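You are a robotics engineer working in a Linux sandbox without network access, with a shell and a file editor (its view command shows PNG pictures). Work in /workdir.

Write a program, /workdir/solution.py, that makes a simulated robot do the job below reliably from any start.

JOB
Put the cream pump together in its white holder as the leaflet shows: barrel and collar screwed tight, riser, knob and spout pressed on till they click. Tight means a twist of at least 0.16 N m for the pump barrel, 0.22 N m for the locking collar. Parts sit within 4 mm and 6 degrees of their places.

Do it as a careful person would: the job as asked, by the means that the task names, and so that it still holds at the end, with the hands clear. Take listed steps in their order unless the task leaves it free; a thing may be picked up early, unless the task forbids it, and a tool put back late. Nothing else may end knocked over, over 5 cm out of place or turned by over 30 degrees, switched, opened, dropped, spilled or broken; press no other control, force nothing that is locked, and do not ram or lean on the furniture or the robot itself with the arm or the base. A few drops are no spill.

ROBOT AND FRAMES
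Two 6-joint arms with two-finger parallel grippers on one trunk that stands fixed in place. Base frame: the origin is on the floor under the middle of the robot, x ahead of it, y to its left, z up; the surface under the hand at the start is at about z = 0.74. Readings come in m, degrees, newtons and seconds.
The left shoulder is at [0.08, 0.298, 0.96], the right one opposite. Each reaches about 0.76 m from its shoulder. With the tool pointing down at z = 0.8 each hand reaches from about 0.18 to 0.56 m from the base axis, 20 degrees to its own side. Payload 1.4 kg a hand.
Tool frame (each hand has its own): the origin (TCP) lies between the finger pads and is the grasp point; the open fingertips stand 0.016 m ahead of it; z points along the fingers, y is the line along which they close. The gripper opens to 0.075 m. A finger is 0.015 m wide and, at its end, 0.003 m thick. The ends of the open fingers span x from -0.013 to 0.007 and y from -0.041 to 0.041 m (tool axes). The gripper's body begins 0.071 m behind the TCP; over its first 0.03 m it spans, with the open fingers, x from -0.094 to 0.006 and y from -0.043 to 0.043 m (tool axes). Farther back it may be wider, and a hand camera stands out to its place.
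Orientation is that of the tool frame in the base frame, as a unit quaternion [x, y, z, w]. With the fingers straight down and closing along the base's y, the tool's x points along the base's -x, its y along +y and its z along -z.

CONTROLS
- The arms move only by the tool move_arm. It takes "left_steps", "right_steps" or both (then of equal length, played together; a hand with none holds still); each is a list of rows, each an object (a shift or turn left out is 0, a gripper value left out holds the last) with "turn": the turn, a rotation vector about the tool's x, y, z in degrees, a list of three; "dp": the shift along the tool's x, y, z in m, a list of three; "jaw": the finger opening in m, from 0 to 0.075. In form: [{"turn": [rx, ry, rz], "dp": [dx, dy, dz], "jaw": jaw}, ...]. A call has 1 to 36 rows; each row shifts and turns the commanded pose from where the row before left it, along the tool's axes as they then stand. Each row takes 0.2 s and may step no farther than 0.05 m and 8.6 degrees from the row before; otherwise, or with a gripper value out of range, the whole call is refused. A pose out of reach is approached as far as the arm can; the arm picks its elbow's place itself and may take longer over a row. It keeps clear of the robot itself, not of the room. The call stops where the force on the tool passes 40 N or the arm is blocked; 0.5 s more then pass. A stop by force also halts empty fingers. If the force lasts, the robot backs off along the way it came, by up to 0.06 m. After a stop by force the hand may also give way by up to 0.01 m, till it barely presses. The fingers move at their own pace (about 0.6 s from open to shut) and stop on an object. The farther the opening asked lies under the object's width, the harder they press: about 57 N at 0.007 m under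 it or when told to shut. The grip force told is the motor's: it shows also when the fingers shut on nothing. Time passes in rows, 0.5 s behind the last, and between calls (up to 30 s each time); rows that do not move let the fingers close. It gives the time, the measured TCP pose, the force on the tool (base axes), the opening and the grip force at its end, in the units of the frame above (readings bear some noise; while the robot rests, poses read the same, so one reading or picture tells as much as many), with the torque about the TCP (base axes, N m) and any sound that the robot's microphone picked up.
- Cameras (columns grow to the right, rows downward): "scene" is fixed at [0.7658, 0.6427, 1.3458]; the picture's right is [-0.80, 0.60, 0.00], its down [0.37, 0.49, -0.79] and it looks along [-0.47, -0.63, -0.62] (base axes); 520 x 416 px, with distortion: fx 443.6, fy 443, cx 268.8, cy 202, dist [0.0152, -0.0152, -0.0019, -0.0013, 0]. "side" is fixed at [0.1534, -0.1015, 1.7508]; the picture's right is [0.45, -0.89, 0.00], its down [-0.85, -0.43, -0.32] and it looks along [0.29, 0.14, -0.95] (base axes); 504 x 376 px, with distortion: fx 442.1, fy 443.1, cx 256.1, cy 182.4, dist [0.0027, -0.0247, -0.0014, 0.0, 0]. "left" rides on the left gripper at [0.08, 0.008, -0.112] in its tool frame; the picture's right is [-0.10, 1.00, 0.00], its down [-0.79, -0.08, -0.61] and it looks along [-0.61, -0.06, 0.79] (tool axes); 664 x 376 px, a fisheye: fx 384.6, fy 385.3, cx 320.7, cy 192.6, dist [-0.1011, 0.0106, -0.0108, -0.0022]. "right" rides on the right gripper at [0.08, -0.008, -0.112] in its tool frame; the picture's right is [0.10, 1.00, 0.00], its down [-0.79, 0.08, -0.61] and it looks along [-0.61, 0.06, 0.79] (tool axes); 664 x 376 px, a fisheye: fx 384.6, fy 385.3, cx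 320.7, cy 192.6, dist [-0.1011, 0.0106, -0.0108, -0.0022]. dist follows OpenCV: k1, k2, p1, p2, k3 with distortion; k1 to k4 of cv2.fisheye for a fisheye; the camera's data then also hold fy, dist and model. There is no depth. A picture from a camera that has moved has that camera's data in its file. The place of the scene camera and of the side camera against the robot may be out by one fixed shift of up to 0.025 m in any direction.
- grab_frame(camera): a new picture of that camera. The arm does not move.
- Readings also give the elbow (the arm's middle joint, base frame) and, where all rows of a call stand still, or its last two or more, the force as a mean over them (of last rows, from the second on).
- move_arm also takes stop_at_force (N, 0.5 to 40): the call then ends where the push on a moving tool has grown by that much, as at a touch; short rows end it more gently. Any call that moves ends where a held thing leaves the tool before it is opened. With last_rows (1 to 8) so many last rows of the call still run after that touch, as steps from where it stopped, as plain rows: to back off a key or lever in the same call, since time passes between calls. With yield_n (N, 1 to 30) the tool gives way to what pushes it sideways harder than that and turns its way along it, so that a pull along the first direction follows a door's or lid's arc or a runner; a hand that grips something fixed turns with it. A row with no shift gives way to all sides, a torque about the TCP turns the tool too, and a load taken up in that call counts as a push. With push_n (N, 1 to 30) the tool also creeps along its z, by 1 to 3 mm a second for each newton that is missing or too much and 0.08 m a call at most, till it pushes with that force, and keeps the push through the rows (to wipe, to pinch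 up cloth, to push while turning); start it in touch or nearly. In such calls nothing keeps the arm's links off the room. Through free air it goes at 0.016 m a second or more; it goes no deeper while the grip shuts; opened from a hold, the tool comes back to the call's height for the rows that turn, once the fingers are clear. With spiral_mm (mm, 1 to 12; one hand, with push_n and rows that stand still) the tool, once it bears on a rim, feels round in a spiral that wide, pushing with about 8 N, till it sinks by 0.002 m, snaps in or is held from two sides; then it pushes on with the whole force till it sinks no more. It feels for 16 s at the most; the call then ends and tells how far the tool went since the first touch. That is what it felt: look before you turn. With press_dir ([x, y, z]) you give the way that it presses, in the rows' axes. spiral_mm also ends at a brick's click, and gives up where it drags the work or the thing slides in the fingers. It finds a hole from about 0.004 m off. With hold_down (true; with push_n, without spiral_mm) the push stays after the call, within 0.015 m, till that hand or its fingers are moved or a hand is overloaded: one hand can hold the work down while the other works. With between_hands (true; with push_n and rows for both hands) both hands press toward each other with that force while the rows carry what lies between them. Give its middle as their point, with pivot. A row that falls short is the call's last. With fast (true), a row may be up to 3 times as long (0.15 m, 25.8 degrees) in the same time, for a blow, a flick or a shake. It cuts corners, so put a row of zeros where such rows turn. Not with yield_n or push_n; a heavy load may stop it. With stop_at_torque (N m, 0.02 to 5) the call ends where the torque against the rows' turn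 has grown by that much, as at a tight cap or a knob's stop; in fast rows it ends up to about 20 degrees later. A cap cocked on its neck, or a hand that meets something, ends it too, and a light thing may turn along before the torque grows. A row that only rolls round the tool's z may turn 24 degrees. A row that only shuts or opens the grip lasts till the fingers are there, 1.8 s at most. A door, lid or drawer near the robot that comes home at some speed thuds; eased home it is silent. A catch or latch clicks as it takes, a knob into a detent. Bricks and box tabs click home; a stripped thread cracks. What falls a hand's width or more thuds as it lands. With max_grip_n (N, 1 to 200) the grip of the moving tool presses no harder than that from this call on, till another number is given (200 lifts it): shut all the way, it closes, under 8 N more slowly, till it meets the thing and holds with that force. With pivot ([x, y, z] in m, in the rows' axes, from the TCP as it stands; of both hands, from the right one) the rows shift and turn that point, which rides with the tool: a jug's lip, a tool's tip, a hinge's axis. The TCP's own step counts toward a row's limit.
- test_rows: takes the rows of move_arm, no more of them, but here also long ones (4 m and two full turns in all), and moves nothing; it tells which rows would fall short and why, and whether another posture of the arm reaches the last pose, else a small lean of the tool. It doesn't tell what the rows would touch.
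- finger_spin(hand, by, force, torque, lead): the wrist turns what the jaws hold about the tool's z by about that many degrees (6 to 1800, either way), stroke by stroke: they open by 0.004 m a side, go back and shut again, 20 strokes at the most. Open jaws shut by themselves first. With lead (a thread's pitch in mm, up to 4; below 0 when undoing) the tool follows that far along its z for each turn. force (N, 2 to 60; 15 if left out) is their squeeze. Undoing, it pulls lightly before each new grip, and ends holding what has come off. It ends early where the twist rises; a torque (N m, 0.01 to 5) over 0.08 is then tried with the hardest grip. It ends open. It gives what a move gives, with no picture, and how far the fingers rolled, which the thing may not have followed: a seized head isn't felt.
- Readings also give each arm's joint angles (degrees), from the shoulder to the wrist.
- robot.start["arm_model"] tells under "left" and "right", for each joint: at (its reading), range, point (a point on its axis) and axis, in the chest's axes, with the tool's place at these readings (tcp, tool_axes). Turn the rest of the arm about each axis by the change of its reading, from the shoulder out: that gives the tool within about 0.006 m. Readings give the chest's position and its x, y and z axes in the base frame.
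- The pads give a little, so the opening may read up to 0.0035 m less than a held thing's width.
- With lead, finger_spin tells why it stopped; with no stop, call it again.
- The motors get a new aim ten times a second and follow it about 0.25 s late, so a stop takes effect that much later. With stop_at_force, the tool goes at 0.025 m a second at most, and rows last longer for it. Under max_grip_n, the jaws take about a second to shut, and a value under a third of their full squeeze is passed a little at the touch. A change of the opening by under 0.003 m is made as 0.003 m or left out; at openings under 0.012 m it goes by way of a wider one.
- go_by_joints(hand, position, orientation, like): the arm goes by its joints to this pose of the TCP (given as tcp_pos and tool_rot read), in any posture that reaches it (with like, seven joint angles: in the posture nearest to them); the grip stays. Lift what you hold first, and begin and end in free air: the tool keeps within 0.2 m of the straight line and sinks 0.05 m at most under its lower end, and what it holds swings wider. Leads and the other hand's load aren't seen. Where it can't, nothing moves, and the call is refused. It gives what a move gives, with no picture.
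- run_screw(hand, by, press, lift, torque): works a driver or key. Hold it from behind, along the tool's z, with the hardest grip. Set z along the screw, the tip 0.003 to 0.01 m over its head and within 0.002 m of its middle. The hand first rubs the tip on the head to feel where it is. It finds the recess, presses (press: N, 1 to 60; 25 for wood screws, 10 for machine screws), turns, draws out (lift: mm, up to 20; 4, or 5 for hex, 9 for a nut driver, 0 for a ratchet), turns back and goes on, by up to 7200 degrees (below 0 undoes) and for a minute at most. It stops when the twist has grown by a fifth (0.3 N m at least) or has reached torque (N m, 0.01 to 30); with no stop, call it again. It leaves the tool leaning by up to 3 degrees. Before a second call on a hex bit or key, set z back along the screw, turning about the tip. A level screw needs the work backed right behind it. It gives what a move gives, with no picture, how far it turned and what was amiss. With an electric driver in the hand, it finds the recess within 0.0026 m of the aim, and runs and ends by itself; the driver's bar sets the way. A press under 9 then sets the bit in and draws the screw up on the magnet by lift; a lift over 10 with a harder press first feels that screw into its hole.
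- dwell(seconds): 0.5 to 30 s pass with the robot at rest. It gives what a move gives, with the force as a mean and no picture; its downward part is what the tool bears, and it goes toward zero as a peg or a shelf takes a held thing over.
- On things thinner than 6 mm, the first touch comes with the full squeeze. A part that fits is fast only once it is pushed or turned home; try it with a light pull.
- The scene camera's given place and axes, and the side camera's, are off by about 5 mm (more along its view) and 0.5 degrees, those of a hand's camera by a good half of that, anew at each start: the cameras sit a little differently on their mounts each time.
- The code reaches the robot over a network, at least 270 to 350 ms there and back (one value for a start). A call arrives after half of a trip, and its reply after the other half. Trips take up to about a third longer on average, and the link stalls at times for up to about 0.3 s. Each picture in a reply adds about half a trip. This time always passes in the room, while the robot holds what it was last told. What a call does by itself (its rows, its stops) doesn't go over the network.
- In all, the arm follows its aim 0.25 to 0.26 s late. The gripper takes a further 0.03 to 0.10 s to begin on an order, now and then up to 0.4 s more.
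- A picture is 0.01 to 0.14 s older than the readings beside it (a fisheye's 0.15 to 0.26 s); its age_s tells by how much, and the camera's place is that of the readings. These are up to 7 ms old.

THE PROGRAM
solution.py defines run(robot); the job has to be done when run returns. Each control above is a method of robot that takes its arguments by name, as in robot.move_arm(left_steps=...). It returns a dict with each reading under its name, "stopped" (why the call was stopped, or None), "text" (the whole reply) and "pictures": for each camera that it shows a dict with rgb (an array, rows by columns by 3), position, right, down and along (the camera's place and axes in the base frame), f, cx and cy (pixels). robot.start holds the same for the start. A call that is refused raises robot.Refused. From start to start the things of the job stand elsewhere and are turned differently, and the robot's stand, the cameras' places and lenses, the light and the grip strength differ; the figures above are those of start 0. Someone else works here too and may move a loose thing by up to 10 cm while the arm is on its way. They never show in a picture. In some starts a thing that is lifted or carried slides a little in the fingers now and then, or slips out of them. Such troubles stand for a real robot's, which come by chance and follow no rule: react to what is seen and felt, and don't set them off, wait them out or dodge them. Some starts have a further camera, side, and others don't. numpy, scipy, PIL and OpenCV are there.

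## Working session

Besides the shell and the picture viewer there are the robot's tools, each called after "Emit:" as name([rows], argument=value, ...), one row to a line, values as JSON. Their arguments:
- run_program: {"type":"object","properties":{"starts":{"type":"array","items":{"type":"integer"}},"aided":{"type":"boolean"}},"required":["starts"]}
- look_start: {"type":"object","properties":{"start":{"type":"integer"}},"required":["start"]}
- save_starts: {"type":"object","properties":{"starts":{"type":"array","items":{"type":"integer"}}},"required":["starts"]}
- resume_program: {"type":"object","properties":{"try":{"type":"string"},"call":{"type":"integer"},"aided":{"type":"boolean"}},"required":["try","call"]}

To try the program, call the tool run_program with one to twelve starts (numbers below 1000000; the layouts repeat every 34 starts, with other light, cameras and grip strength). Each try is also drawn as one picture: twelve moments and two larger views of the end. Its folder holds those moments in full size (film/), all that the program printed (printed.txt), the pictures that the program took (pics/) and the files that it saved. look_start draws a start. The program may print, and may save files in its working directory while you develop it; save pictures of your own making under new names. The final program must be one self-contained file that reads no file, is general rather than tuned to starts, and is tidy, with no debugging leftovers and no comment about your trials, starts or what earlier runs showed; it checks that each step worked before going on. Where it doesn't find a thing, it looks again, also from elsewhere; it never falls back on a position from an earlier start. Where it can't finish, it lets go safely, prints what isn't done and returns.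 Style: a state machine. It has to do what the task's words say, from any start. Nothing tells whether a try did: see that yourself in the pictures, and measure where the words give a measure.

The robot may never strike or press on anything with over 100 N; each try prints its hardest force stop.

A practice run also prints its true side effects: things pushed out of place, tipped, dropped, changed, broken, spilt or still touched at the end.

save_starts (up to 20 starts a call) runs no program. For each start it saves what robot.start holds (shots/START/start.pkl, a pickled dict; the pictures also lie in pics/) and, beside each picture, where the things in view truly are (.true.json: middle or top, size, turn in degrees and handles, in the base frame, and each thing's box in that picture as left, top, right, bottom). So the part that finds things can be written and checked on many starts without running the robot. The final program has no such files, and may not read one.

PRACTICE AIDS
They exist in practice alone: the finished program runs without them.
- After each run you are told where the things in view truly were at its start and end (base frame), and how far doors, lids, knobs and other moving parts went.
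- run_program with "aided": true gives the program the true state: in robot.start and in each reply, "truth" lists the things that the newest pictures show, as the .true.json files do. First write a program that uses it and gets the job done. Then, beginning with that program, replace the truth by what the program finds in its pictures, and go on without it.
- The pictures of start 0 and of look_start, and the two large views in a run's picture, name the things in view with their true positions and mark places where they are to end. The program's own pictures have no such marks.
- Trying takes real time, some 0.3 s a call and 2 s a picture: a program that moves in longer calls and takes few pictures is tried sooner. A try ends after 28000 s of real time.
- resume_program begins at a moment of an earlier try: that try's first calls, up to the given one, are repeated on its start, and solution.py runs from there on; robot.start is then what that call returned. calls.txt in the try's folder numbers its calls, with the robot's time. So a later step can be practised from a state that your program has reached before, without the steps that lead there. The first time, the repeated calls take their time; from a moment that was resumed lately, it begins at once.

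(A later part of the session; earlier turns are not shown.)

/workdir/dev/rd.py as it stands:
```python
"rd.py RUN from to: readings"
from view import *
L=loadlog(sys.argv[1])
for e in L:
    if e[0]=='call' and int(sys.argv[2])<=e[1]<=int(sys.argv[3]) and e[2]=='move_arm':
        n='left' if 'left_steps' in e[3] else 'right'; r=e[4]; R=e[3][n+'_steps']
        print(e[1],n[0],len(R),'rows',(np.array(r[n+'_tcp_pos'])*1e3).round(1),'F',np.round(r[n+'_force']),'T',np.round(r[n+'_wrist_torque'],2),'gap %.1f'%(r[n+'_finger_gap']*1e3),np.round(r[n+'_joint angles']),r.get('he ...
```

Emit:
run_program(starts=[34,35,36,37,38,40,41,44,46,47])

```text
start 34: the program ran to its end; ended at 1241 s after 784 calls; force stops 0; side effects: none; picture: runs/033_start34/film.png
truly, at the start (base frame, m): valve body middle [0.329, 0.316, 0.767], turned -8.0 degrees; valve ball middle [0.53, 0.302, 0.755], turned 159.0 degrees; valve ball middle [0.406, 0.387, 0.747], turned 130.0 degrees; return spring middle [0.296, 0.065, 0.767], turned -22.0 degrees; pump plunger middle [0.62, 0.127, 0.777], turned 12.0 degrees; cover plate middle [0.347, -0.291, 0.754], turned 133.0 degrees; pump barrel middle [0.465, 0.327, 0.798], turned -75.0 degrees; riser tube middle [0.452, -0.24, 0.808], turned -81.0 degrees; locking collar middle [0.6, 0.008, 0.75], turned -3.0 degrees; pump knob middle [0.596, -0.149, 0.752], turned 122.0 degrees; pump spout middle [0.465, -0.313, 0.779], turned -81.0 degrees; drying board middle [0.403, -0.248, 0.76], turned -81.0 degrees; drying board middle [0.448, 0.245, 0.752], turned -90.0 degrees; yellow price ticket middle [0.45, -0.729, 0.77], turned -90.0 degrees; green plug middle [0.3, 0.558, 0.747], turned -90.0 degrees; red plug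 middle [0.384, 0.558, 0.747], turned -90.0 degrees
truly, at the end (base frame, m): valve body middle [0.489, 0.001, 0.768], turned -90.0 degrees; return spring middle [0.489, 0.029, 0.805], turned 45.0 degrees; pump plunger middle [0.489, 0.03, 0.87], turned -8.0 degrees; cover plate middle [0.488, -0.001, 0.851], turned -88.0 degrees; pump barrel middle [0.489, 0.03, 0.819], turned -75.0 degrees; riser tube middle [0.489, -0.034, 0.835], turned -73.0 degrees; locking collar middle [0.489, 0.03, 0.867], turned 14.0 degrees; pump knob middle [0.489, 0.03, 0.91], turned 157.0 degrees; pump spout middle [0.464, -0.034, 0.897], turned -90.0 degrees; green plug middle [0.3, 0.558, 0.747], turned -90.0 degrees; red plug middle [0.384, 0.558, 0.747], turned -90.0 degrees; blue plug middle [0.342, 0.628, 0.747], turned -90.0 degrees; yellow plug middle [0.426, 0.628, 0.747], turned -90.0 degrees; drying board middle [0.403, -0.248, 0.76], turned -81.0 degrees; drying board middle [0.448, 0.245, 0.752], turned -90.0 degrees; yellow price ticket middle [0.45, -0.729, 0.77], turned -90.0 degrees
75 The body is in place.
104 The first ball is in place.
133 The second ball is in place.
265 The barrel is in place.
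307 The riser is in place.
368 The spring is in place.
410 The plunger is in place.
470 The cover is in place.
666 The collar is in place.
720 The knob is in place.
782 The spout is in place.
784 The pump is together.

start 35: the program ran to its end; ended at 1456 s after 857 calls; force stops 0; side effects: none; picture: runs/033_start35/film.png
truly, at the start (base frame, m): valve body middle [0.315, 0.19, 0.766], turned -165.0 degrees; valve ball middle [0.352, 0.359, 0.755], turned -92.0 degrees; valve ball middle [0.297, 0.274, 0.747], turned -29.0 degrees; return spring middle [0.452, 0.234, 0.775], turned 152.0 degrees; pump plunger middle [0.657, 0.212, 0.777], turned 141.0 degrees; cover plate middle [0.358, -0.433, 0.751], turned -155.0 degrees; pump barrel middle [0.347, -0.005, 0.76], turned -97.0 degrees; riser tube middle [0.476, -0.263, 0.808], turned -87.0 degrees; locking collar middle [0.389, -0.105, 0.75], turned 8.0 degrees; pump knob middle [0.437, -0.177, 0.76], turned -9.0 degrees; pump spout middle [0.48, -0.338, 0.779], turned -87.0 degrees; drying board middle [0.441, 0.262, 0.752], turned -88.0 degrees; drying board middle [0.426, -0.266, 0.76], turned -87.0 degrees; leaflet middle [0.712, -0.137, 0.873], turned -111.0 degrees
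truly, at the end (base frame, m): valve body middle [0.489, 0.002, 0.768], turned -90.0 degrees; valve ball middle [0.489, -0.033, 0.763], turned 60.0 degrees; valve ball middle [0.488, 0.031, 0.769], turned 97.0 degrees; return spring middle [0.49, 0.03, 0.805], turned -150.0 degrees; pump plunger middle [0.489, 0.031, 0.87], turned 139.0 degrees; cover plate middle [0.488, 0.0, 0.851], turned -89.0 degrees; pump barrel middle [0.489, 0.031, 0.819], turned 180.0 degrees; riser tube middle [0.489, -0.033, 0.835], turned -63.0 degrees; locking collar middle [0.489, 0.031, 0.867], turned 28.0 degrees; pump knob middle [0.489, 0.031, 0.91], turned -45.0 degrees; pump spout middle [0.464, -0.034, 0.897], turned -89.0 degrees; green plug middle [0.3, 0.558, 0.747], turned -90.0 degrees; red plug middle [0.384, 0.558, 0.747], turned -90.0 degrees; blue plug middle [0.342, 0.628, 0.747], turned -90.0 degrees; drying board middle [0.441, 0.262, 0.752], turned -88.0 degrees; drying board middle [0.425, -0.266, 0.76], turned -87.0 degrees
96 Setback: the body is not on its seat.
177 The body is in place.
202 The first ball is in place.
234 The second ball is in place.
381 The barrel is in place.
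432 The riser is in place.
476 The spring is in place.
529 The plunger is in place.
589 The cover is in place.
744 The collar is in place.
796 The knob is in place.
855 The spout is in place.
857 The pump is together.

start 36: the program ran to its end; ended at 1186 s after 553 calls; force stops 0; side effects: none; picture: runs/033_start36/film.png
truly, at the start (base frame, m): valve body middle [0.208, 0.12, 0.76], turned 82.0 degrees; valve ball middle [0.43, 0.278, 0.755], turned -11.0 degrees; valve ball middle [0.389, 0.223, 0.755], turned 179.0 degrees; return spring middle [0.275, -0.072, 0.767], turned 178.0 degrees; pump plunger middle [0.413, 0.052, 0.777], turned 55.0 degrees; cover plate middle [0.227, -0.223, 0.754], turned 83.0 degrees; pump barrel middle [0.253, 0.017, 0.76], turned 174.0 degrees; riser tube middle [0.342, -0.287, 0.808], turned -100.0 degrees; locking collar middle [0.571, -0.338, 0.75], turned 48.0 degrees; pump knob middle [0.463, -0.345, 0.752], turned 136.0 degrees; pump spout middle [0.329, -0.361, 0.779], turned -100.0 degrees; drying board middle [0.292, -0.278, 0.76], turned -100.0 degrees; drying board middle [0.366, 0.232, 0.752], turned -99.0 degrees; leaflet middle [0.633, -0.014, 0.873], turned -80.0 degrees
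truly, at the end (base frame, m): valve body middle [0.457, 0.06, 0.774], turned 160.0 degrees; valve ball middle [0.532, -0.488, 0.746], turned 146.0 degrees; return spring middle [0.468, 0.012, 0.763], turned -23.0 degrees; pump plunger middle [0.452, 0.085, 0.75], turned 158.0 degrees; cover plate middle [0.227, -0.223, 0.754], turned 83.0 degrees; pump barrel middle [0.466, 0.004, 0.764], turned -23.0 degrees; riser tube middle [0.401, 0.011, 0.772], turned 161.0 degrees; locking collar middle [0.571, -0.338, 0.75], turned 48.0 degrees; pump knob middle [0.463, -0.345, 0.752], turned 136.0 degrees; pump spout middle [0.329, -0.361, 0.779], turned -100.0 degrees; green plug middle [0.2, 0.508, 0.747], turned -90.0 degrees; red plug middle [0.284, 0.508, 0.747], turned -90.0 degrees; blue plug middle [0.242, 0.578, 0.747], turned -90.0 degrees; yellow plug middle [0.326, 0.578, 0.747], turned -90.0 degrees; drying board middle [0.292, -0.278, 0.76], turned -100.0 degrees; drying board middle [0.367, 0.232, 0.752], turned -99.0 degrees
77 The body is in place.
103 The first ball is in place.
135 The second ball is in place.
307 The barrel is in place.
350 The riser is in place.
397 The spring is in place.
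401 Setback: the plunger is not where it was.
479 Setback: the plunger is not to be seen.
516 Setback: no way to bring the plunger.
553 Setback: no way to bring the plunger.
553 Not done: plunger, cover, collar, knob, spout

start 37: the program ran to its end; ended at 1174 s after 558 calls; force stops 4, the hardest at 53 N; side effects: pump ball1 on the floor; pump spring on the floor; pump barrel is still touched; picture: runs/033_start37/film.png
truly, at the start (base frame, m): valve body middle [0.698, 0.367, 0.76], turned 70.0 degrees; valve ball middle [0.507, 0.213, 0.755], turned 92.0 degrees; valve ball middle [0.451, 0.115, 0.764], turned 22.0 degrees; return spring middle [0.602, 0.351, 0.767], turned -8.0 degrees; pump plunger middle [0.296, 0.294, 0.777], turned -149.0 degrees; cover plate middle [0.469, -0.379, 0.746], turned 24.0 degrees; pump barrel middle [0.548, 0.136, 0.76], turned -115.0 degrees; riser tube middle [0.437, -0.18, 0.808], turned -89.0 degrees; locking collar middle [0.355, 0.105, 0.75], turned 91.0 degrees; pump knob middle [0.567, -0.027, 0.752], turned 143.0 degrees; pump spout middle [0.439, -0.255, 0.779], turned -89.0 degrees; green plug middle [0.3, 0.608, 0.747], turned -90.0 degrees; drying board middle [0.387, -0.18, 0.76], turned -89.0 degrees; red plug middle [0.384, 0.608, 0.747], turned -90.0 degrees; blue plug middle [0.342, 0.678, 0.747], turned -90.0 degrees; yellow price ticket middle [0.45, -0.679, 0.77], turned -90.0 degrees
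truly, at the end (base frame, m): valve body middle [0.293, 0.53, 1.016], turned 43.0 degrees; return spring middle [0.069, 0.295, 0.012], turned -23.0 degrees; pump plunger middle [0.346, 0.305, 0.755], turned -77.0 degrees; cover plate middle [0.469, -0.379, 0.746], turned 24.0 degrees; pump barrel middle [0.252, 0.49, 1.014], turned -163.0 degrees; riser tube middle [0.267, 0.503, 0.951], turned 49.0 degrees; locking collar middle [0.355, 0.105, 0.75], turned 91.0 degrees; pump knob middle [0.567, -0.027, 0.752], turned 143.0 degrees; pump spout middle [0.439, -0.255, 0.779], turned -89.0 degrees; green plug middle [0.3, 0.608, 0.747], turned -90.0 degrees; red plug middle [0.384, 0.608, 0.747], turned -90.0 degrees; blue plug middle [0.342, 0.678, 0.747], turned -90.0 degrees; drying board middle [0.448, 0.295, 0.752], turned -90.0 degrees; yellow price ticket middle [0.45, -0.679, 0.77], turned -90.0 degrees; yellow plug middle [0.426, 0.678, 0.747], turned -90.0 degrees; green price ticket middle [0.45, -0.742, 0.77], turned -90.0 degrees
134 The body is in place.
165 The first ball is in place.
195 The second ball is in place.
349 The barrel is in place.
397 The riser is in place.
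432 The spring is in place.
437 Setback: the left hand met something.
479 Setback: the left hand met something.
519 Setback: the left arm was stopped.
557 Setback: the left arm was stopped.
558 Not done: plunger, cover, collar, knob, spout

start 38: the program ran to its end; ended at 1018 s after 453 calls; force stops 1, the hardest at 46 N; side effects: none; picture: runs/033_start38/film.png
truly, at the start (base frame, m): valve body middle [0.459, 0.206, 0.765], turned -61.0 degrees; valve ball middle [0.35, 0.054, 0.747], turned 155.0 degrees; valve ball middle [0.518, 0.042, 0.747], turned -41.0 degrees; return spring middle [0.506, -0.085, 0.767], turned 45.0 degrees; pump plunger middle [0.47, -0.006, 0.777], turned -44.0 degrees; cover plate middle [0.242, -0.267, 0.754], turned -33.0 degrees; pump barrel middle [0.48, 0.106, 0.763], turned 30.0 degrees; riser tube middle [0.398, -0.3, 0.808], turned -90.0 degrees; locking collar middle [0.499, -0.194, 0.75], turned 63.0 degrees; pump knob middle [0.208, -0.375, 0.752], turned 44.0 degrees; pump spout middle [0.399, -0.375, 0.779], turned -90.0 degrees; drying board middle [0.334, 0.188, 0.752], turned -84.0 degrees; drying board middle [0.348, -0.3, 0.76], turned -90.0 degrees; leaflet middle [0.69, -0.083, 0.873], turned -79.0 degrees
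truly, at the end (base frame, m): valve body middle [0.444, -0.247, 0.774], turned -81.0 degrees; valve ball middle [0.587, -0.096, 0.747], turned -72.0 degrees; valve ball middle [0.613, -0.228, 0.747], turned 12.0 degrees; return spring middle [0.506, -0.085, 0.767], turned 45.0 degrees; pump plunger middle [0.47, -0.006, 0.777], turned -44.0 degrees; cover plate middle [0.237, -0.279, 0.754], turned -38.0 degrees; pump barrel middle [0.489, -0.211, 0.78], turned 101.0 degrees; riser tube middle [0.387, -0.084, 0.808], turned -43.0 degrees; locking collar middle [0.5, -0.193, 0.75], turned 63.0 degrees; pump knob middle [0.208, -0.375, 0.752], turned 44.0 degrees; pump spout middle [0.385, -0.398, 0.779], turned -94.0 degrees; green plug middle [0.2, 0.508, 0.747], turned -90.0 degrees; red plug middle [0.284, 0.508, 0.747], turned -90.0 degrees; blue plug middle [0.242, 0.578, 0.747], turned -90.0 degrees; yellow plug middle [0.326, 0.578, 0.747], turned -90.0 degrees; drying board middle [0.34, -0.32, 0.76], turned -94.0 degrees
78 The body is in place.
102 The first ball is in place.
138 The second ball is in place.
301 The barrel is in place.
305 Setback: the riser is not where it was.
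396 Setback: the riser does not click.
410 Setback: the riser is not where it was.
452 Setback: the right arm was stopped.
453 Not done: riser, spring, plunger, cover, collar, knob, spout

start 40: the program ran to its end; ended at 1479 s after 796 calls; force stops 0; side effects: none; picture: runs/033_start40/film.png
truly, at the start (base frame, m): valve body middle [0.373, 0.248, 0.768], turned 99.0 degrees; valve ball middle [0.517, -0.005, 0.747], turned 58.0 degrees; valve ball middle [0.453, 0.293, 0.747], turned 63.0 degrees; return spring middle [0.58, -0.101, 0.767], turned -95.0 degrees; pump plunger middle [0.549, 0.261, 0.777], turned 114.0 degrees; cover plate middle [0.55, -0.387, 0.746], turned 108.0 degrees; pump barrel middle [0.214, 0.044, 0.761], turned 17.0 degrees; riser tube middle [0.424, -0.325, 0.808], turned -97.0 degrees; locking collar middle [0.353, -0.323, 0.758], turned 39.0 degrees; pump knob middle [0.363, -0.49, 0.752], turned 65.0 degrees; pump spout middle [0.416, -0.4, 0.779], turned -97.0 degrees; drying board middle [0.398, 0.145, 0.752], turned -90.0 degrees; drying board middle [0.374, -0.32, 0.76], turned -97.0 degrees; red plug middle [0.334, 0.458, 0.747], turned -90.0 degrees; green plug middle [0.25, 0.458, 0.747], turned -90.0 degrees; leaflet middle [0.729, -0.166, 0.873], turned -92.0 degrees
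truly, at the end (base frame, m): valve body middle [0.438, -0.099, 0.768], turned -90.0 degrees; valve ball middle [0.438, -0.134, 0.763], turned -41.0 degrees; valve ball middle [0.438, -0.07, 0.769], turned -48.0 degrees; return spring middle [0.438, -0.071, 0.805], turned -99.0 degrees; pump plunger middle [0.438, -0.07, 0.87], turned 60.0 degrees; cover plate middle [0.438, -0.1, 0.851], turned -89.0 degrees; pump barrel middle [0.438, -0.07, 0.819], turned -31.0 degrees; riser tube middle [0.438, -0.134, 0.835], turned -76.0 degrees; locking collar middle [0.438, -0.07, 0.867], turned 73.0 degrees; pump knob middle [0.438, -0.07, 0.91], turned 171.0 degrees; pump spout middle [0.414, -0.134, 0.897], turned -90.0 degrees; green plug middle [0.25, 0.458, 0.747], turned -90.0 degrees; blue plug middle [0.292, 0.528, 0.747], turned -90.0 degrees; red plug middle [0.334, 0.458, 0.747], turned -90.0 degrees; yellow plug middle [0.376, 0.528, 0.747], turned -90.0 degrees; drying board middle [0.374, -0.32, 0.76], turned -97.0 degrees
84 The body is in place.
114 The first ball is in place.
149 The second ball is in place.
178 Setback: the barrel is not where it was.
362 The barrel is in place.
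413 The riser is in place.
449 The spring is in place.
485 The plunger is in place.
545 The cover is in place.
682 The collar is in place.
735 The knob is in place.
794 The spout is in place.
796 The pump is together.

start 41: the program ran to its end; ended at 1108 s after 389 calls; force stops 0; side effects: none; picture: runs/033_start41/film.png
truly, at the start (base frame, m): valve body middle [0.298, 0.166, 0.76], turned 93.0 degrees; valve ball middle [0.411, 0.109, 0.755], turned -117.0 degrees; valve ball middle [0.393, 0.19, 0.755], turned 60.0 degrees; return spring middle [0.321, 0.056, 0.752], turned -91.0 degrees; pump plunger middle [0.391, 0.314, 0.777], turned 126.0 degrees; cover plate middle [0.42, -0.252, 0.754], turned -46.0 degrees; pump barrel middle [0.347, -0.099, 0.76], turned 24.0 degrees; riser tube middle [0.534, -0.342, 0.808], turned -102.0 degrees; locking collar middle [0.607, -0.124, 0.75], turned 81.0 degrees; pump knob middle [0.523, -0.274, 0.76], turned -89.0 degrees; pump spout middle [0.519, -0.415, 0.779], turned -102.0 degrees; drying board middle [0.455, 0.145, 0.752], turned -91.0 degrees; drying board middle [0.485, -0.331, 0.76], turned -102.0 degrees; green plug middle [0.3, 0.458, 0.747], turned -90.0 degrees; red plug middle [0.384, 0.458, 0.747], turned -90.0 degrees
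truly, at the end (base frame, m): valve body middle [0.488, -0.099, 0.768], turned -90.0 degrees; valve ball middle [0.411, 0.109, 0.755], turned -117.0 degrees; return spring middle [0.321, 0.056, 0.752], turned -91.0 degrees; pump plunger middle [0.391, 0.314, 0.777], turned 126.0 degrees; cover plate middle [0.42, -0.252, 0.754], turned -46.0 degrees; pump barrel middle [0.347, -0.099, 0.76], turned 24.0 degrees; riser tube middle [0.534, -0.342, 0.808], turned -102.0 degrees; locking collar middle [0.607, -0.124, 0.75], turned 81.0 degrees; pump knob middle [0.523, -0.274, 0.76], turned -89.0 degrees; pump spout middle [0.519, -0.415, 0.779], turned -102.0 degrees; green plug middle [0.3, 0.458, 0.747], turned -90.0 degrees; blue plug middle [0.342, 0.528, 0.747], turned -90.0 degrees; red plug middle [0.384, 0.458, 0.747], turned -90.0 degrees; yellow plug middle [0.426, 0.528, 0.747], turned -90.0 degrees; drying board middle [0.485, -0.331, 0.76], turned -102.0 degrees
48 Setback: the body is not where it was.
162 The body is in place.
189 The first ball is in place.
195 Setback: the second ball is not where it was.
238 Setback: the second ball is not where it was.
314 Setback: the second ball is not to be seen.
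389 Setback: no way to bring the second ball.
389 Not done: second ball, barrel, riser, spring, plunger, cover, collar, knob, spout

start 44: the program ran to its end; ended at 1444 s after 916 calls; force stops 0; side effects: none; picture: runs/033_start44/film.png
truly, at the start (base frame, m): valve body middle [0.305, -0.037, 0.764], turned -106.0 degrees; valve ball middle [0.224, 0.274, 0.755], turned -48.0 degrees; valve ball middle [0.372, 0.19, 0.755], turned 119.0 degrees; return spring middle [0.528, 0.353, 0.767], turned -76.0 degrees; pump plunger middle [0.207, 0.022, 0.777], turned -5.0 degrees; cover plate middle [0.6, -0.343, 0.746], turned -178.0 degrees; pump barrel middle [0.499, 0.116, 0.76], turned 72.0 degrees; riser tube middle [0.386, -0.237, 0.808], turned -86.0 degrees; locking collar middle [0.247, -0.401, 0.75], turned -154.0 degrees; pump knob middle [0.232, -0.318, 0.757], turned 19.0 degrees; pump spout middle [0.391, -0.312, 0.779], turned -86.0 degrees; drying board middle [0.336, -0.24, 0.76], turned -86.0 degrees; drying board middle [0.307, 0.277, 0.752], turned -87.0 degrees; leaflet middle [0.697, -0.02, 0.873], turned -84.0 degrees
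truly, at the end (base frame, m): valve body middle [0.389, 0.002, 0.768], turned -90.0 degrees; pump plunger middle [0.388, 0.031, 0.87], turned 39.0 degrees; cover plate middle [0.388, 0.0, 0.851], turned -91.0 degrees; pump barrel middle [0.389, 0.031, 0.819], turned 179.0 degrees; riser tube middle [0.389, -0.033, 0.835], turned -73.0 degrees; locking collar middle [0.389, 0.031, 0.867], turned -175.0 degrees; pump knob middle [0.388, 0.031, 0.91], turned -28.0 degrees; pump spout middle [0.364, -0.034, 0.897], turned -90.0 degrees; drying board middle [0.308, 0.277, 0.752], turned -87.0 degrees; yellow price ticket middle [0.35, -0.729, 0.77], turned -90.0 degrees; drying board middle [0.336, -0.24, 0.76], turned -86.0 degrees; lane divider middle [0.448, -0.729, 0.769], turned -90.0 degrees; green price ticket middle [0.35, -0.792, 0.77], turned -90.0 degrees; lane divider middle [0.448, -0.771, 0.769], turned -90.0 degrees
150 The body is in place.
179 The first ball is in place.
205 The second ball is in place.
345 The barrel is in place.
390 The riser is in place.
430 The spring is in place.
465 The plunger is in place.
505 The cover is in place.
661 The collar is in place.
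865 The knob is in place.
914 The spout is in place.
916 The pump is together.

start 46: the program ran to its end; ended at 986 s after 491 calls; force stops 0; side effects: pump barrel is still touched; picture: runs/033_start46/film.png
truly, at the start (base frame, m): valve body middle [0.322, 0.273, 0.766], turned -61.0 degrees; valve ball middle [0.583, 0.31, 0.747], turned 70.0 degrees; valve ball middle [0.53, 0.259, 0.755], turned 3.0 degrees; return spring middle [0.571, 0.075, 0.767], turned -87.0 degrees; pump plunger middle [0.635, 0.386, 0.777], turned -135.0 degrees; cover plate middle [0.31, -0.341, 0.751], turned 73.0 degrees; pump barrel middle [0.314, -0.029, 0.76], turned -48.0 degrees; riser tube middle [0.486, -0.254, 0.808], turned -91.0 degrees; locking collar middle [0.642, -0.331, 0.75], turned 34.0 degrees; pump knob middle [0.559, -0.116, 0.752], turned 26.0 degrees; pump spout middle [0.486, -0.329, 0.779], turned -91.0 degrees; green plug middle [0.3, 0.558, 0.747], turned -90.0 degrees; red plug middle [0.384, 0.558, 0.747], turned -90.0 degrees; blue plug middle [0.342, 0.628, 0.747], turned -90.0 degrees; yellow plug middle [0.426, 0.628, 0.747], turned -90.0 degrees; drying board middle [0.436, -0.253, 0.76], turned -91.0 degrees
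truly, at the end (base frame, m): valve body middle [0.259, 0.508, 0.946], turned -113.0 degrees; valve ball middle [0.265, 0.522, 0.969], turned -101.0 degrees; return spring middle [0.243, 0.5, 0.988], turned -73.0 degrees; pump plunger middle [0.614, 0.454, 0.75], turned -168.0 degrees; cover plate middle [0.31, -0.341, 0.751], turned 73.0 degrees; pump barrel middle [0.236, 0.494, 0.997], turned -159.0 degrees; riser tube middle [0.212, 0.45, 0.953], turned -109.0 degrees; locking collar middle [0.642, -0.331, 0.75], turned 34.0 degrees; pump knob middle [0.559, -0.116, 0.752], turned 26.0 degrees; pump spout middle [0.486, -0.329, 0.779], turned -91.0 degrees; green plug middle [0.3, 0.558, 0.747], turned -90.0 degrees; red plug middle [0.384, 0.558, 0.747], turned -90.0 degrees; blue plug middle [0.342, 0.628, 0.747], turned -90.0 degrees; yellow plug middle [0.426, 0.628, 0.747], turned -90.0 degrees; drying board middle [0.436, -0.253, 0.76], turned -91.0 degrees; yellow price ticket middle [0.45, -0.729, 0.77], turned -90.0 degrees
85 The body is in place.
122 The first ball is in place.
152 The second ball is in place.
286 The barrel is in place.
336 The riser is in place.
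380 The spring is in place.
383 Setback: the left hand met something.
414 Setback: the right arm was stopped.
453 Setback: no way to bring the plunger.
491 Setback: no way to bring the plunger.
491 Not done: plunger, cover, collar, knob, spout

start 47: the program ran to its end; ended at 348 s after 130 calls; force stops 0; side effects: pump valve is still touched; picture: runs/033_start47/film.png
truly, at the start (base frame, m): valve body middle [0.555, 0.352, 0.765], turned 101.0 degrees; valve ball middle [0.358, 0.29, 0.747], turned -177.0 degrees; valve ball middle [0.346, 0.206, 0.747], turned -81.0 degrees; return spring middle [0.64, -0.07, 0.767], turned 147.0 degrees; pump plunger middle [0.635, 0.371, 0.777], turned -137.0 degrees; cover plate middle [0.38, -0.273, 0.753], turned -3.0 degrees; pump barrel middle [0.441, -0.117, 0.76], turned -133.0 degrees; riser tube middle [0.548, -0.3, 0.808], turned -90.0 degrees; locking collar middle [0.34, -0.031, 0.75], turned -87.0 degrees; pump knob middle [0.487, -0.445, 0.752], turned -75.0 degrees; pump spout middle [0.549, -0.375, 0.779], turned -90.0 degrees; drying board middle [0.515, 0.175, 0.752], turned -84.0 degrees; drying board middle [0.498, -0.3, 0.76], turned -90.0 degrees; green plug middle [0.35, 0.508, 0.747], turned -90.0 degrees
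truly, at the end (base frame, m): valve body middle [0.541, -0.058, 0.793], turned -90.0 degrees; valve ball middle [0.358, 0.29, 0.747], turned -177.0 degrees; valve ball middle [0.346, 0.206, 0.747], turned -81.0 degrees; return spring middle [0.64, -0.07, 0.767], turned 147.0 degrees; pump plunger middle [0.635, 0.371, 0.777], turned -137.0 degrees; cover plate middle [0.38, -0.273, 0.753], turned -3.0 degrees; pump barrel middle [0.441, -0.117, 0.76], turned -133.0 degrees; riser tube middle [0.548, -0.3, 0.808], turned -90.0 degrees; locking collar middle [0.34, -0.031, 0.75], turned -87.0 degrees; pump knob middle [0.487, -0.445, 0.752], turned -75.0 degrees; pump spout middle [0.549, -0.375, 0.779], turned -90.0 degrees; drying board middle [0.498, -0.3, 0.76], turned -90.0 degrees; leaflet middle [0.778, -0.007, 0.873], turned -90.0 degrees; drying board middle [0.515, 0.175, 0.752], turned -84.0 degrees
48 Setback: the body is not where it was.
  r = _umath_linalg.det(a, signature=signature)
130 t, part]))
                  ~~~~~~~~^^^^^^^^^^^^^^^^^^^^^^^^^^^^^^^^^^^^^^^^^^^^^^^^^^^^^^^^^
  File "solution.py", line 61, in to_twist
    return np.r_[Rotation.from_matrix(frame[:3, :3]).as_rotvec(), frame[:3, 3]]
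                 ~~~~~~~~~~~~~~~~~~~~^^^^^^^^^^^^^^^
  File "scipy/spatial/transform/_rotation.pyx", line 1159, in scipy.spatial.transform._rotation.Rotation.from_matrix
    u, s, vh = gufunc(a, signature=signature)
               ~~~~~~^^^^^^^^^^^^^^^^^^^^^^^^
    raise LinAlgError("SVD did not converge")
numpy.linalg.LinAlgError: SVD did not converge
```

```bash
cd /workdir
for s in 36 37 46; do echo "--- $s"; awk '/PRINT The spring is in place/{p=NR} {a[NR]=$0} END{for(i=p-16;i<=p+12;i++)print a[i]}' runs/033_start$s/notes.txt | cut -c1-170; done
```

```text
--- 36
366     look l barrel 0.59/57 spring 0.57/19 [  1.    1.7  91.   -0.7  -4.5 122.3]
370     look r barrel 0.44/71 spring 0.52/20 [  0.3  -0.3  90.7  -0.1   3.3 105.1]
371     look l barrel 0.60/58 spring 0.53/14 [ -0.2  -0.3  90.7   0.6   2.7 105.5]
374     look r barrel 0.43/72 spring 0.51/19 [ -0.3  -0.1  90.7  -0.6   0.7 104.7]
375     look l barrel 0.60/57 spring 0.47/14 [ -0.5  -0.1  90.7  -0.9   1.  104.3]
379     look r barrel 0.45/72 spring 0.53/18 [ -0.1   0.2  90.7  -0.   -1.1 103.7]
380     look l barrel 0.61/57 spring 0.49/13 [ -0.1   0.2  90.7  -0.4  -0.7 103.3]
383   < align None [ 0.3 -0.2  0.   0.9  0.6 96.1] strain [0.3 0.1 0.4] F [3. 4. 1.] gap 22.3
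383   < offer None [ 0.3 -0.2  0.   0.9  0.6 96.1] strain [0.3 0.1 0.4] F [3. 4. 1.] gap 22.3
391   < lower True [ 0.2 -0.1 -0.   0.3 -0.3 61.5] strain [-0.8 -0.5  2.5] F [-0.  1.  4.] gap 22.3
391 == fasten spring t=720 cpu=124
391 == check spring t=720 cpu=124
396   < watch right True
397     look r barrel 0.68/124 spring 0.58/5 [-0.  0.  0.  0.  0. 10.]
397   < measure True [-0.  0.  0.  0.  0.  0.] strain [ 0.1  0.4 -0.3] F [-0.  0.  2.] gap 75.1
397 == advance spring t=734 cpu=125
397 PRINT The spring is in place.
397 == plan plunger t=734 cpu=125
397   plan plunger [415.  52. 778.] t1 y-67 | right cost 1.2 at [ 0.  0. 53.] tilt 21>20 seat
397 == fetch plunger t=734 cpu=126
399     look r plunger 0.09/71 plunger [415.  52. 778.] t1 y-67
399     NOT SEEN
400   < watch right True
401     look r plunger 0.16/98 plunger [415.  52. 778.] t1 y-67
401     NOT SEEN
401 PRINT Setback: the plunger is not where it was.
401 == recover plunger t=748 cpu=128
402 == survey plunger t=750 cpu=128
441      holder [390. -48. 749.] t0 y-90
--- 37
407 == insert spring t=754 cpu=115
409     look l spring 0.42/28 [ 110.9 -112.1  -29.1   21.    -0.7   43.8]
410   < watch right True
411     look l barrel 0.51/64 spring 0.46/28 [  0.4   0.4 -29.2  -3.4  -2.3 116. ]
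412     look r barrel 0.52/84 spring 0.56/22 [ -0.1   0.9 -29.2  -5.9  -6.8 118.2]
416     look l barrel 0.55/69 spring 0.39/27 [  0.3  -0.1 -29.6   1.3   1.7 106. ]
417     look r barrel 0.54/65 spring 0.54/16 [  0.    0.1 -29.6   1.2   1.4 106.2]
418   < align None [-0.3 -0.2  0.   0.4 -0.1 94.1] strain [-0.  -0.1 -0.4] F [-1. -0.  1.] gap 22.7
418   < offer None [-0.3 -0.2  0.   0.4 -0.1 94.1] strain [-0.  -0.1 -0.4] F [-1. -0.  1.] gap 22.7
426   < lower True [-0.1 -0.1 -0.   0.6  1.1 62.4] strain [ 0.5 -1.1  3.4] F [ 2. -2.  7.] gap 22.7
426 == fasten spring t=786 cpu=117
426 == check spring t=786 cpu=117
431   < watch left True
432     look l barrel 0.63/120 spring 0.43/10 [ 0.  -0.  -0.   0.  -0.1 10. ]
432   < measure True [ 0.  -0.  -0.   0.  -0.1 -0. ] strain [-0.2 -0.2  0.6] F [1. 0. 2.] gap 75.0
432 == advance spring t=804 cpu=118
432 PRINT The spring is in place.
432 == plan plunger t=804 cpu=118
432   plan plunger [300. 294. 778.] t0 y113 | left cost 1.4 at [ 0.  0. 53.] tilt 20>21 seat
432 == fetch plunger t=804 cpu=119
435     look l plunger 0.24/56 plunger [300. 294. 778.] t0 y113
437   > move_arm stopped in row 1 (left hand): the force on the tool passed its limit at 41 N (the readings are from after the stop); the commanded pose is now the measur
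437 PRINT Setback: the left hand met something.
437 == recover plunger t=820 cpu=120
437 == survey plunger t=820 cpu=120
438   > move_arm None heard: thud, thud | stops so far: 1, the hardest at 41 N
439   > move_arm None stops so far: 1, the hardest at 41 N
441   > move_arm None stops so far: 1, the hardest at 41 N
443   > move_arm None stops so far: 1, the hardest at 41 N
--- 46
351   < watch right True
352     look l barrel 0.51/59 spring 0.50/36 [  0.2  -0.7  89.2   0.8  -4.5 120.1]
353     look r barrel 0.47/82 spring 0.51/26 [  0.4  -1.7  89.3   1.1  -4.  120.5]
355     look l barrel 0.52/66 spring 0.53/25 [ -0.2   0.1  89.5   0.8  -1.1 104.6]
356     look r barrel 0.45/72 spring 0.53/19 [ -0.4   0.8  89.5   0.7  -1.2 104.7]
360     look l barrel 0.51/67 spring 0.54/24 [ -0.3   0.1  89.7  -0.3  -0.4 103.2]
361     look r barrel 0.47/72 spring 0.49/19 [ -0.3   0.2  89.7  -0.3  -0.3 103.2]
363   < align None [-0.  -0.1 -0.  -0.  -0.1 95.8] strain [-0.  -0.   0.3] F [ 4. -3. -1.] gap 22.9
363   < offer None [-0.  -0.1 -0.  -0.  -0.1 95.8] strain [-0.  -0.   0.3] F [ 4. -3. -1.] gap 22.9
374   < lower True [-0.1 -0.3  0.   1.1  0.3 61.5] strain [0.6 0.3 2.6] F [-0.  0.  3.] gap 22.9
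374 == fasten spring t=662 cpu=99
374 == check spring t=662 cpu=99
379   < watch left True
380     look l barrel 0.62/116 spring 0.50/4 [-0.   0.   0.   0.   0.1 10. ]
380   < measure True [-0.   0.   0.   0.   0.1 -0. ] strain [-0.   0.4  0.3] F [-1.  1.  2.] gap 75.0
380 == advance spring t=678 cpu=100
380 PRINT The spring is in place.
380 == plan plunger t=678 cpu=100
380   plan plunger [644. 389. 779.] t1 y-89 | left cost 2.2 at [ 0.  0. 53.] tilt 41>40 seat
380 == fetch plunger t=678 cpu=100
382     look l plunger 0.39/33 plunger [644. 389. 779.] t1 y-89
383 PRINT Setback: the left hand met something.
383 == recover plunger t=689 cpu=101
384 == survey plunger t=691 cpu=101
414   > move_arm None right hand out of reach, approached as far as the arm can: row 7 (row 7: joint 4 at its end (1 is at the shoulder); short by 0.005 m and 3.0 degrees
414 PRINT Setback: the right arm was stopped.
414 == recover plunger t=774 cpu=103
414 == survey plunger t=774 cpu=103
453      holder [495.   1. 749.] t0 y-90
```

```bash
cd /workdir/dev && python rd.py 033_start37 431 436 | cut -c1-200; for s in 38:296:412 41:42:52 47:42:131 40:172:222 35:60:140; do IFS=: read a b c <<< $s; echo "--- $a"; awk -v b=$b -v c=$c '$1>=b && $1<=c' ../runs/033_start$a/notes.txt | grep -v '^[0-9]*      [a-z]' | grep -v 'stops so far' | cut -c1-150 | head -48; done
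```

```text
431 l 26 rows [486.2  77.  848.2] F [1. 0. 2.] T [ 0.05  0.03 -0.04] gap 75.0 [13. 50.  0. 75. 53. 59. 91.]  
433 l 36 rows [306.7 276.9 865.5] F [ 1.  1. 15.] T [-0.42  0.07  0.05] gap 39.5 [ -2.   1.   0. 130.  46.  66. -70.]  
434 l 5 rows [295.2 294.6 856.8] F [ 1.  4. 13.] T [-0.49 -0.01  0.06] gap 39.2 [ -3.  -3.   0. 136.  44.  69. -85.]  
436 l 4 rows [299.  294.4 810.9] F [-1.  5. 33.] T [-0.35  0.39  0.08] gap 39.5 [ -4.  11.   0. 134.  40.  68. -87.]  
--- 38
296   < screw None [ 0.   0.8 -0.  -3.7  2.4  1.9] strain [-1.3 -2.7  4.2] F [2. 1. 9.] gap 39.5
296 == check barrel t=596 cpu=100
300   < watch right True
301     look r body 0.61/58 barrel 0.67/114 [  0.3  -0.1  -0.  -28.9   1.1  20.8]
301   < measure True [ 0.3 -0.1 -0.   0.1  1.1  0.6] strain [0.4 0.3 0.3] F [-0. -1.  2.] gap 75.0
301 == advance barrel t=608 cpu=101
301 PRINT The barrel is in place.
301 == plan riser t=608 cpu=101
301   plan riser [ 394. -299.  810.] t0 y179 | right cost 0.9 at [ 0.  0. 94.] tilt 10>10 seat
301 == fetch riser t=608 cpu=104
303     look r riser 0.09/57 riser [ 394. -299.  810.] t0 y179
303     NOT SEEN
304   < watch right True
305     look r riser 0.22/79 riser [ 394. -299.  810.] t0 y179
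305     NOT SEEN
305 PRINT Setback: the riser is not where it was.
305 == recover riser t=623 cpu=106
306 == survey riser t=625 cpu=106
344 == plan riser t=729 cpu=135
344   plan riser [ 386. -321.  811.] t0 y156 | right cost 1.0 at [ 0.  0. 94.] tilt 10>10 seat
344 == fetch riser t=729 cpu=137
346     look r riser 0.54/54 riser [ 386. -321.  811.] t0 y156
349     look r riser 0.56/74 riser [ 387. -321.  811.] t0 y156
351     look r riser 0.58/78 riser [ 387. -321.  811.] t0 y156
353   < grip strain [-0.2 -0.4 -0.9] F [-4.  1.  1.] gap 20.7 off [ 0.   0.1  0.3  0.1 -0.   0.8]
355     look r riser 0.54/76 [-179.     0.6   15.9   16.8   -0.5   96.5]
355 == insert riser t=771 cpu=138
357     look r riser 0.57/75 [-178.8    0.6   18.3   18.4   -0.5   96.9]
358   < watch left True
359     look r body 0.39/33 riser 0.59/75 [ -0.2  -1.  -60.2  38.2   2.6  59. ]
360     look l body 0.17/49 riser 0.58/38 [ -0.2  -1.2 -60.2  38.4   2.3  59.6]
363     look r body 0.39/36 riser 0.57/75 [  0.   -0.4 -60.2  36.6   0.8  44.9]
364     look l body 0.18/42 riser 0.52/40 [  0.   -0.4 -60.2  36.8   0.7  45.2]
368     look r body 0.38/36 riser 0.57/75 [  0.1   0.1 -60.3  34.2   0.8  46.2]
369     look l body 0.18/42 riser 0.53/40 [  0.1   0.2 -60.3  34.2   0.8  46.4]
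373     look r body 0.37/36 riser 0.56/75 [  0.1   0.2 -60.4  33.9   0.8  45.7]
374     look l body 0.17/42 riser 0.54/40 [  0.1   0.2 -60.3  34.1   0.7  46.3]
376   < align None [-0.2  0.1 -0.   0.2 -0.  19.1] strain [-0.1 -0.2  0. ] F [-4. -1. -2.] gap 20.7
376   < offer None [-0.2  0.1 -0.   0.2 -0.  19.1] strain [-0.1 -0.2  0. ] F [-4. -1. -2.] gap 20.7
381   < lower True [-0.1  0.2 -0.  -0.6 -0.1  0.1] strain [0.4 0.4 1.7] F [ 0. -1.  2.] gap 20.7
381 == fasten riser t=807 cpu=141
396 PRINT Setback: the riser does not click.
396 == recover riser t=824 cpu=142
396 == check riser t=824 cpu=142
399     look l body 0.18/42 riser 0.36/41 [ 0.   0.   0.  35.  -0.  26.4]
401   < watch right True
402     look r body 0.20/25 riser 0.44/87 [-0.1 -0.4  0.  35.7 -0.5 32.4]
403   < watch right True
--- 41
44 == plan body t=106 cpu=65
44   plan body [299. 167. 760.] t0 y93 | right cost 3.0 at [35.  0. 33.] tilt 30>30 seat
44 == fetch body t=106 cpu=66
46     look r body 0.05/57 body [299. 167. 760.] t0 y93
46     NOT SEEN
47   < watch right True
48     look r body 0.08/139 body [299. 167. 760.] t0 y93
48     NOT SEEN
48 PRINT Setback: the body is not where it was.
48 == recover body t=153 cpu=68
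48 == survey body t=153 cpu=69
--- 47
44 == plan body t=109 cpu=63
44   plan body [559. 357. 765.] t4 y101 | left cost 5.5 at [35.  0. 33.] tilt 4>0 ('to', array([318., 100., 740.]), np.float64(1.0))
44 == fetch body t=109 cpu=74
46     look l body 0.10/86 body [559. 357. 765.] t4 y101
46     NOT SEEN
47   < watch left True
48     look l body 0.09/131 body [559. 357. 765.] t4 y101
48     NOT SEEN
48 PRINT Setback: the body is not where it was.
48 == recover body t=150 cpu=76
48 == survey body t=150 cpu=76
86 == plan body t=256 cpu=97
86   plan body [523. 442. 761.] t0 y103 | left cost 4.9 at [35.  0. 33.] tilt 50>49 seat
86 == fetch body t=256 cpu=98
88     look l body 0.75/54 body [521. 441. 761.] t1 y103
90     look l body 0.69/103 body [521. 441. 761.] t0 y103
92     look l body 0.66/114 body [520. 441. 761.] t0 y103
93   < grip strain [0.1 0.5 0.3] F [3. 0. 1.] gap 31.3 off [-0.  -0.1  0.1 -0.  -0.  -1.1]
95     look l body 0.58/106 [   0.3 -130.2   -0.3   48.5    0.2    3.4]
95 == insert body t=289 cpu=99
97     look l body 0.54/98 [   1.1 -136.2   -0.4   49.6    0.5    9. ]
98   < watch right True
99     look l holder 0.00/0 body 0.52/98 [ 0.1 -5.1 -0.3 -0.9  4.6 23.6]
100     look r holder 0.77/98 body 0.63/65 [-0.3 -5.  -0.3 -0.3  4.6 23.8]
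104     look l holder 0.72/26 body 0.56/98 [ 0.2 -0.1 -0.   2.   2.3 12.2]
105     look r holder 0.72/81 body 0.73/60 [-0.2 -0.5 -0.4  4.5  0.7 10.1]
109     look l holder 0.72/20 body 0.54/97 [ 0.1  0.5  0.3 -1.3  0.8 16.3]
110     look r holder 0.75/87 body 0.56/64 [ 0.   0.5  0.2 -2.   0.8 16.4]
114     look l holder 0.73/22 body 0.55/97 [ 0.3  0.2  0.2 -0.6  1.8 14.4]
115     look r holder 0.75/87 body 0.52/63 [ 0.3  0.3  0.2 -0.7  1.8 14.4]
118   < align None [-0.3  0.1  0.1 -0.7 -2.3  9.1] strain [-0.7  0.2 -1.6] F [ 1. -0. -3.] gap 31.3
118   < offer None [-0.3  0.1  0.1 -0.7 -2.3  9.1] strain [-0.7  0.2 -1.6] F [ 1. -0. -3.] gap 31.3
119   > feel [ 0.1 -0.3  0.1  1.   0.1  7.4] strain [ 1.4 -1.3  4.5] F [ 5. -3.  2.] gap 31.3
127   < feel False [ 0.5 -0.4 -0.   5.9  4.3  9.5] strain [ 1.7 -2.3  5.1] F [-4.  4.  1.] gap 31.3
127   < lower False [ 0.5 -0.4 -0.   5.9  4.3  9.5] strain [ 1.7 -2.3  5.1] F [-4.  4.  1.] gap 31.3
130 PRINT t, part]))
--- 40
174     look l barrel 0.08/119 barrel [373. 104. 769.] t89 y-45
174     NOT SEEN
174 == plan barrel t=371 cpu=87
174   plan barrel [373. 104. 769.] t89 y-45 | left cost 3.4 at [ 0.  0. 70.] tilt 39>50 seat
174 == fetch barrel t=371 cpu=88
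176     look l barrel 0.15/78 barrel [373. 104. 768.] t89 y-45
176     NOT SEEN
177   < watch left True
178     look l barrel 0.13/94 barrel [373. 104. 768.] t89 y-45
178     NOT SEEN
178 PRINT Setback: the barrel is not where it was.
178 == recover barrel t=386 cpu=90
178 == survey barrel t=386 cpu=90
217 == plan barrel t=498 cpu=106
217   plan barrel [353. 125. 769.] t91 y-45 | left cost 3.6 at [ 0.  0. 70.] tilt 31>60 seat
217 == fetch barrel t=498 cpu=107
220     look l barrel 0.62/78 barrel [353. 125. 769.] t91 y-45
--- 35
61     look l holder 0.36/150 body 0.48/73 [ 0.1  2.7  1.2  0.2 -0.8 18.6]
62     look r holder 0.55/118 body 0.46/70 [-1.3  0.1  0.7  0.7 -3.3 11.9]
66     look l holder 0.43/137 body 0.42/72 [ 3.4  2.6 -1.   0.5  3.1 17.5]
67     look r holder 0.59/119 body 0.38/70 [ 3.   2.2 -1.   0.6  3.3 17.3]
71     look l holder 0.53/129 body 0.46/62 [ 2.9  3.4  0.2  0.2 -2.   8.4]
72     look r holder 0.46/105 body 0.63/40 [ 1.8 -1.   1.9  2.3  0.   7. ]
73   < align None [ 0.2 -0.1  0.   0.   0.4 13.8] strain [ 0.2 -0.   0.3] F [-11.   3.  -1.] gap 30.7
73   < offer None [ 0.2 -0.1  0.   0.   0.4 13.8] strain [ 0.2 -0.   0.3] F [-11.   3.  -1.] gap 30.7
76   > feel [-0.4 -0.6  0.2  1.1 -0.1  3.2] strain [-0.5 -1.1  4.8] F [ 5. -2.  4.] gap 30.7
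84   < feel True [-0.1 -0.1  0.4  2.8 -1.1  1.8] strain [0.6 0.4 1.4] F [-9.  4. -0.] gap 30.7
85   < lower True [-0.2 -0.   0.5  3.1 -1.1  0.4] strain [0.6 0.  3.3] F [-5.  2.  2.] gap 30.7
85 == fasten body t=195 cpu=70
85 == check body t=195 cpu=70
89     look r holder 0.42/123 body 0.71/56 [ 3.3  1.3  0.4  0.5  1.5 -3.5]
91   < watch left True
92     look l holder 0.66/136 body 0.67/94 [ 3.4  0.9  1.1  0.7  5.1 -2.3]
93   < watch left True
94     look l holder 0.32/80 body 0.62/101 [ 2.8  1.3  0.7 -1.   2.2 -2.5]
95   < watch left True
96     look l holder 0.60/181 body 0.67/91 [ 2.5  0.9  0.2  0.5  2.8 -2.3]
96   < measure True [ 2.5  0.9  0.2  0.5  2.8 -3.3] strain [-0.5 -0.1  0.2] F [-2.  2.  3.] gap 74.7
96 PRINT Setback: the body is not on its seat.
96 == recover body t=227 cpu=75
96 == survey body t=227 cpu=75
134 == plan body t=331 cpu=93
134   plan body [489.   1. 771.] t1 y-90 | right cost 1.7 at [35.  0. 33.] tilt 21>18 seat
134 == fetch body t=331 cpu=95
136     look r body 0.61/81 body [490.   2. 771.] t1 y-90
139     look r body 0.57/76 body [490.   2. 771.] t1 y-90
```

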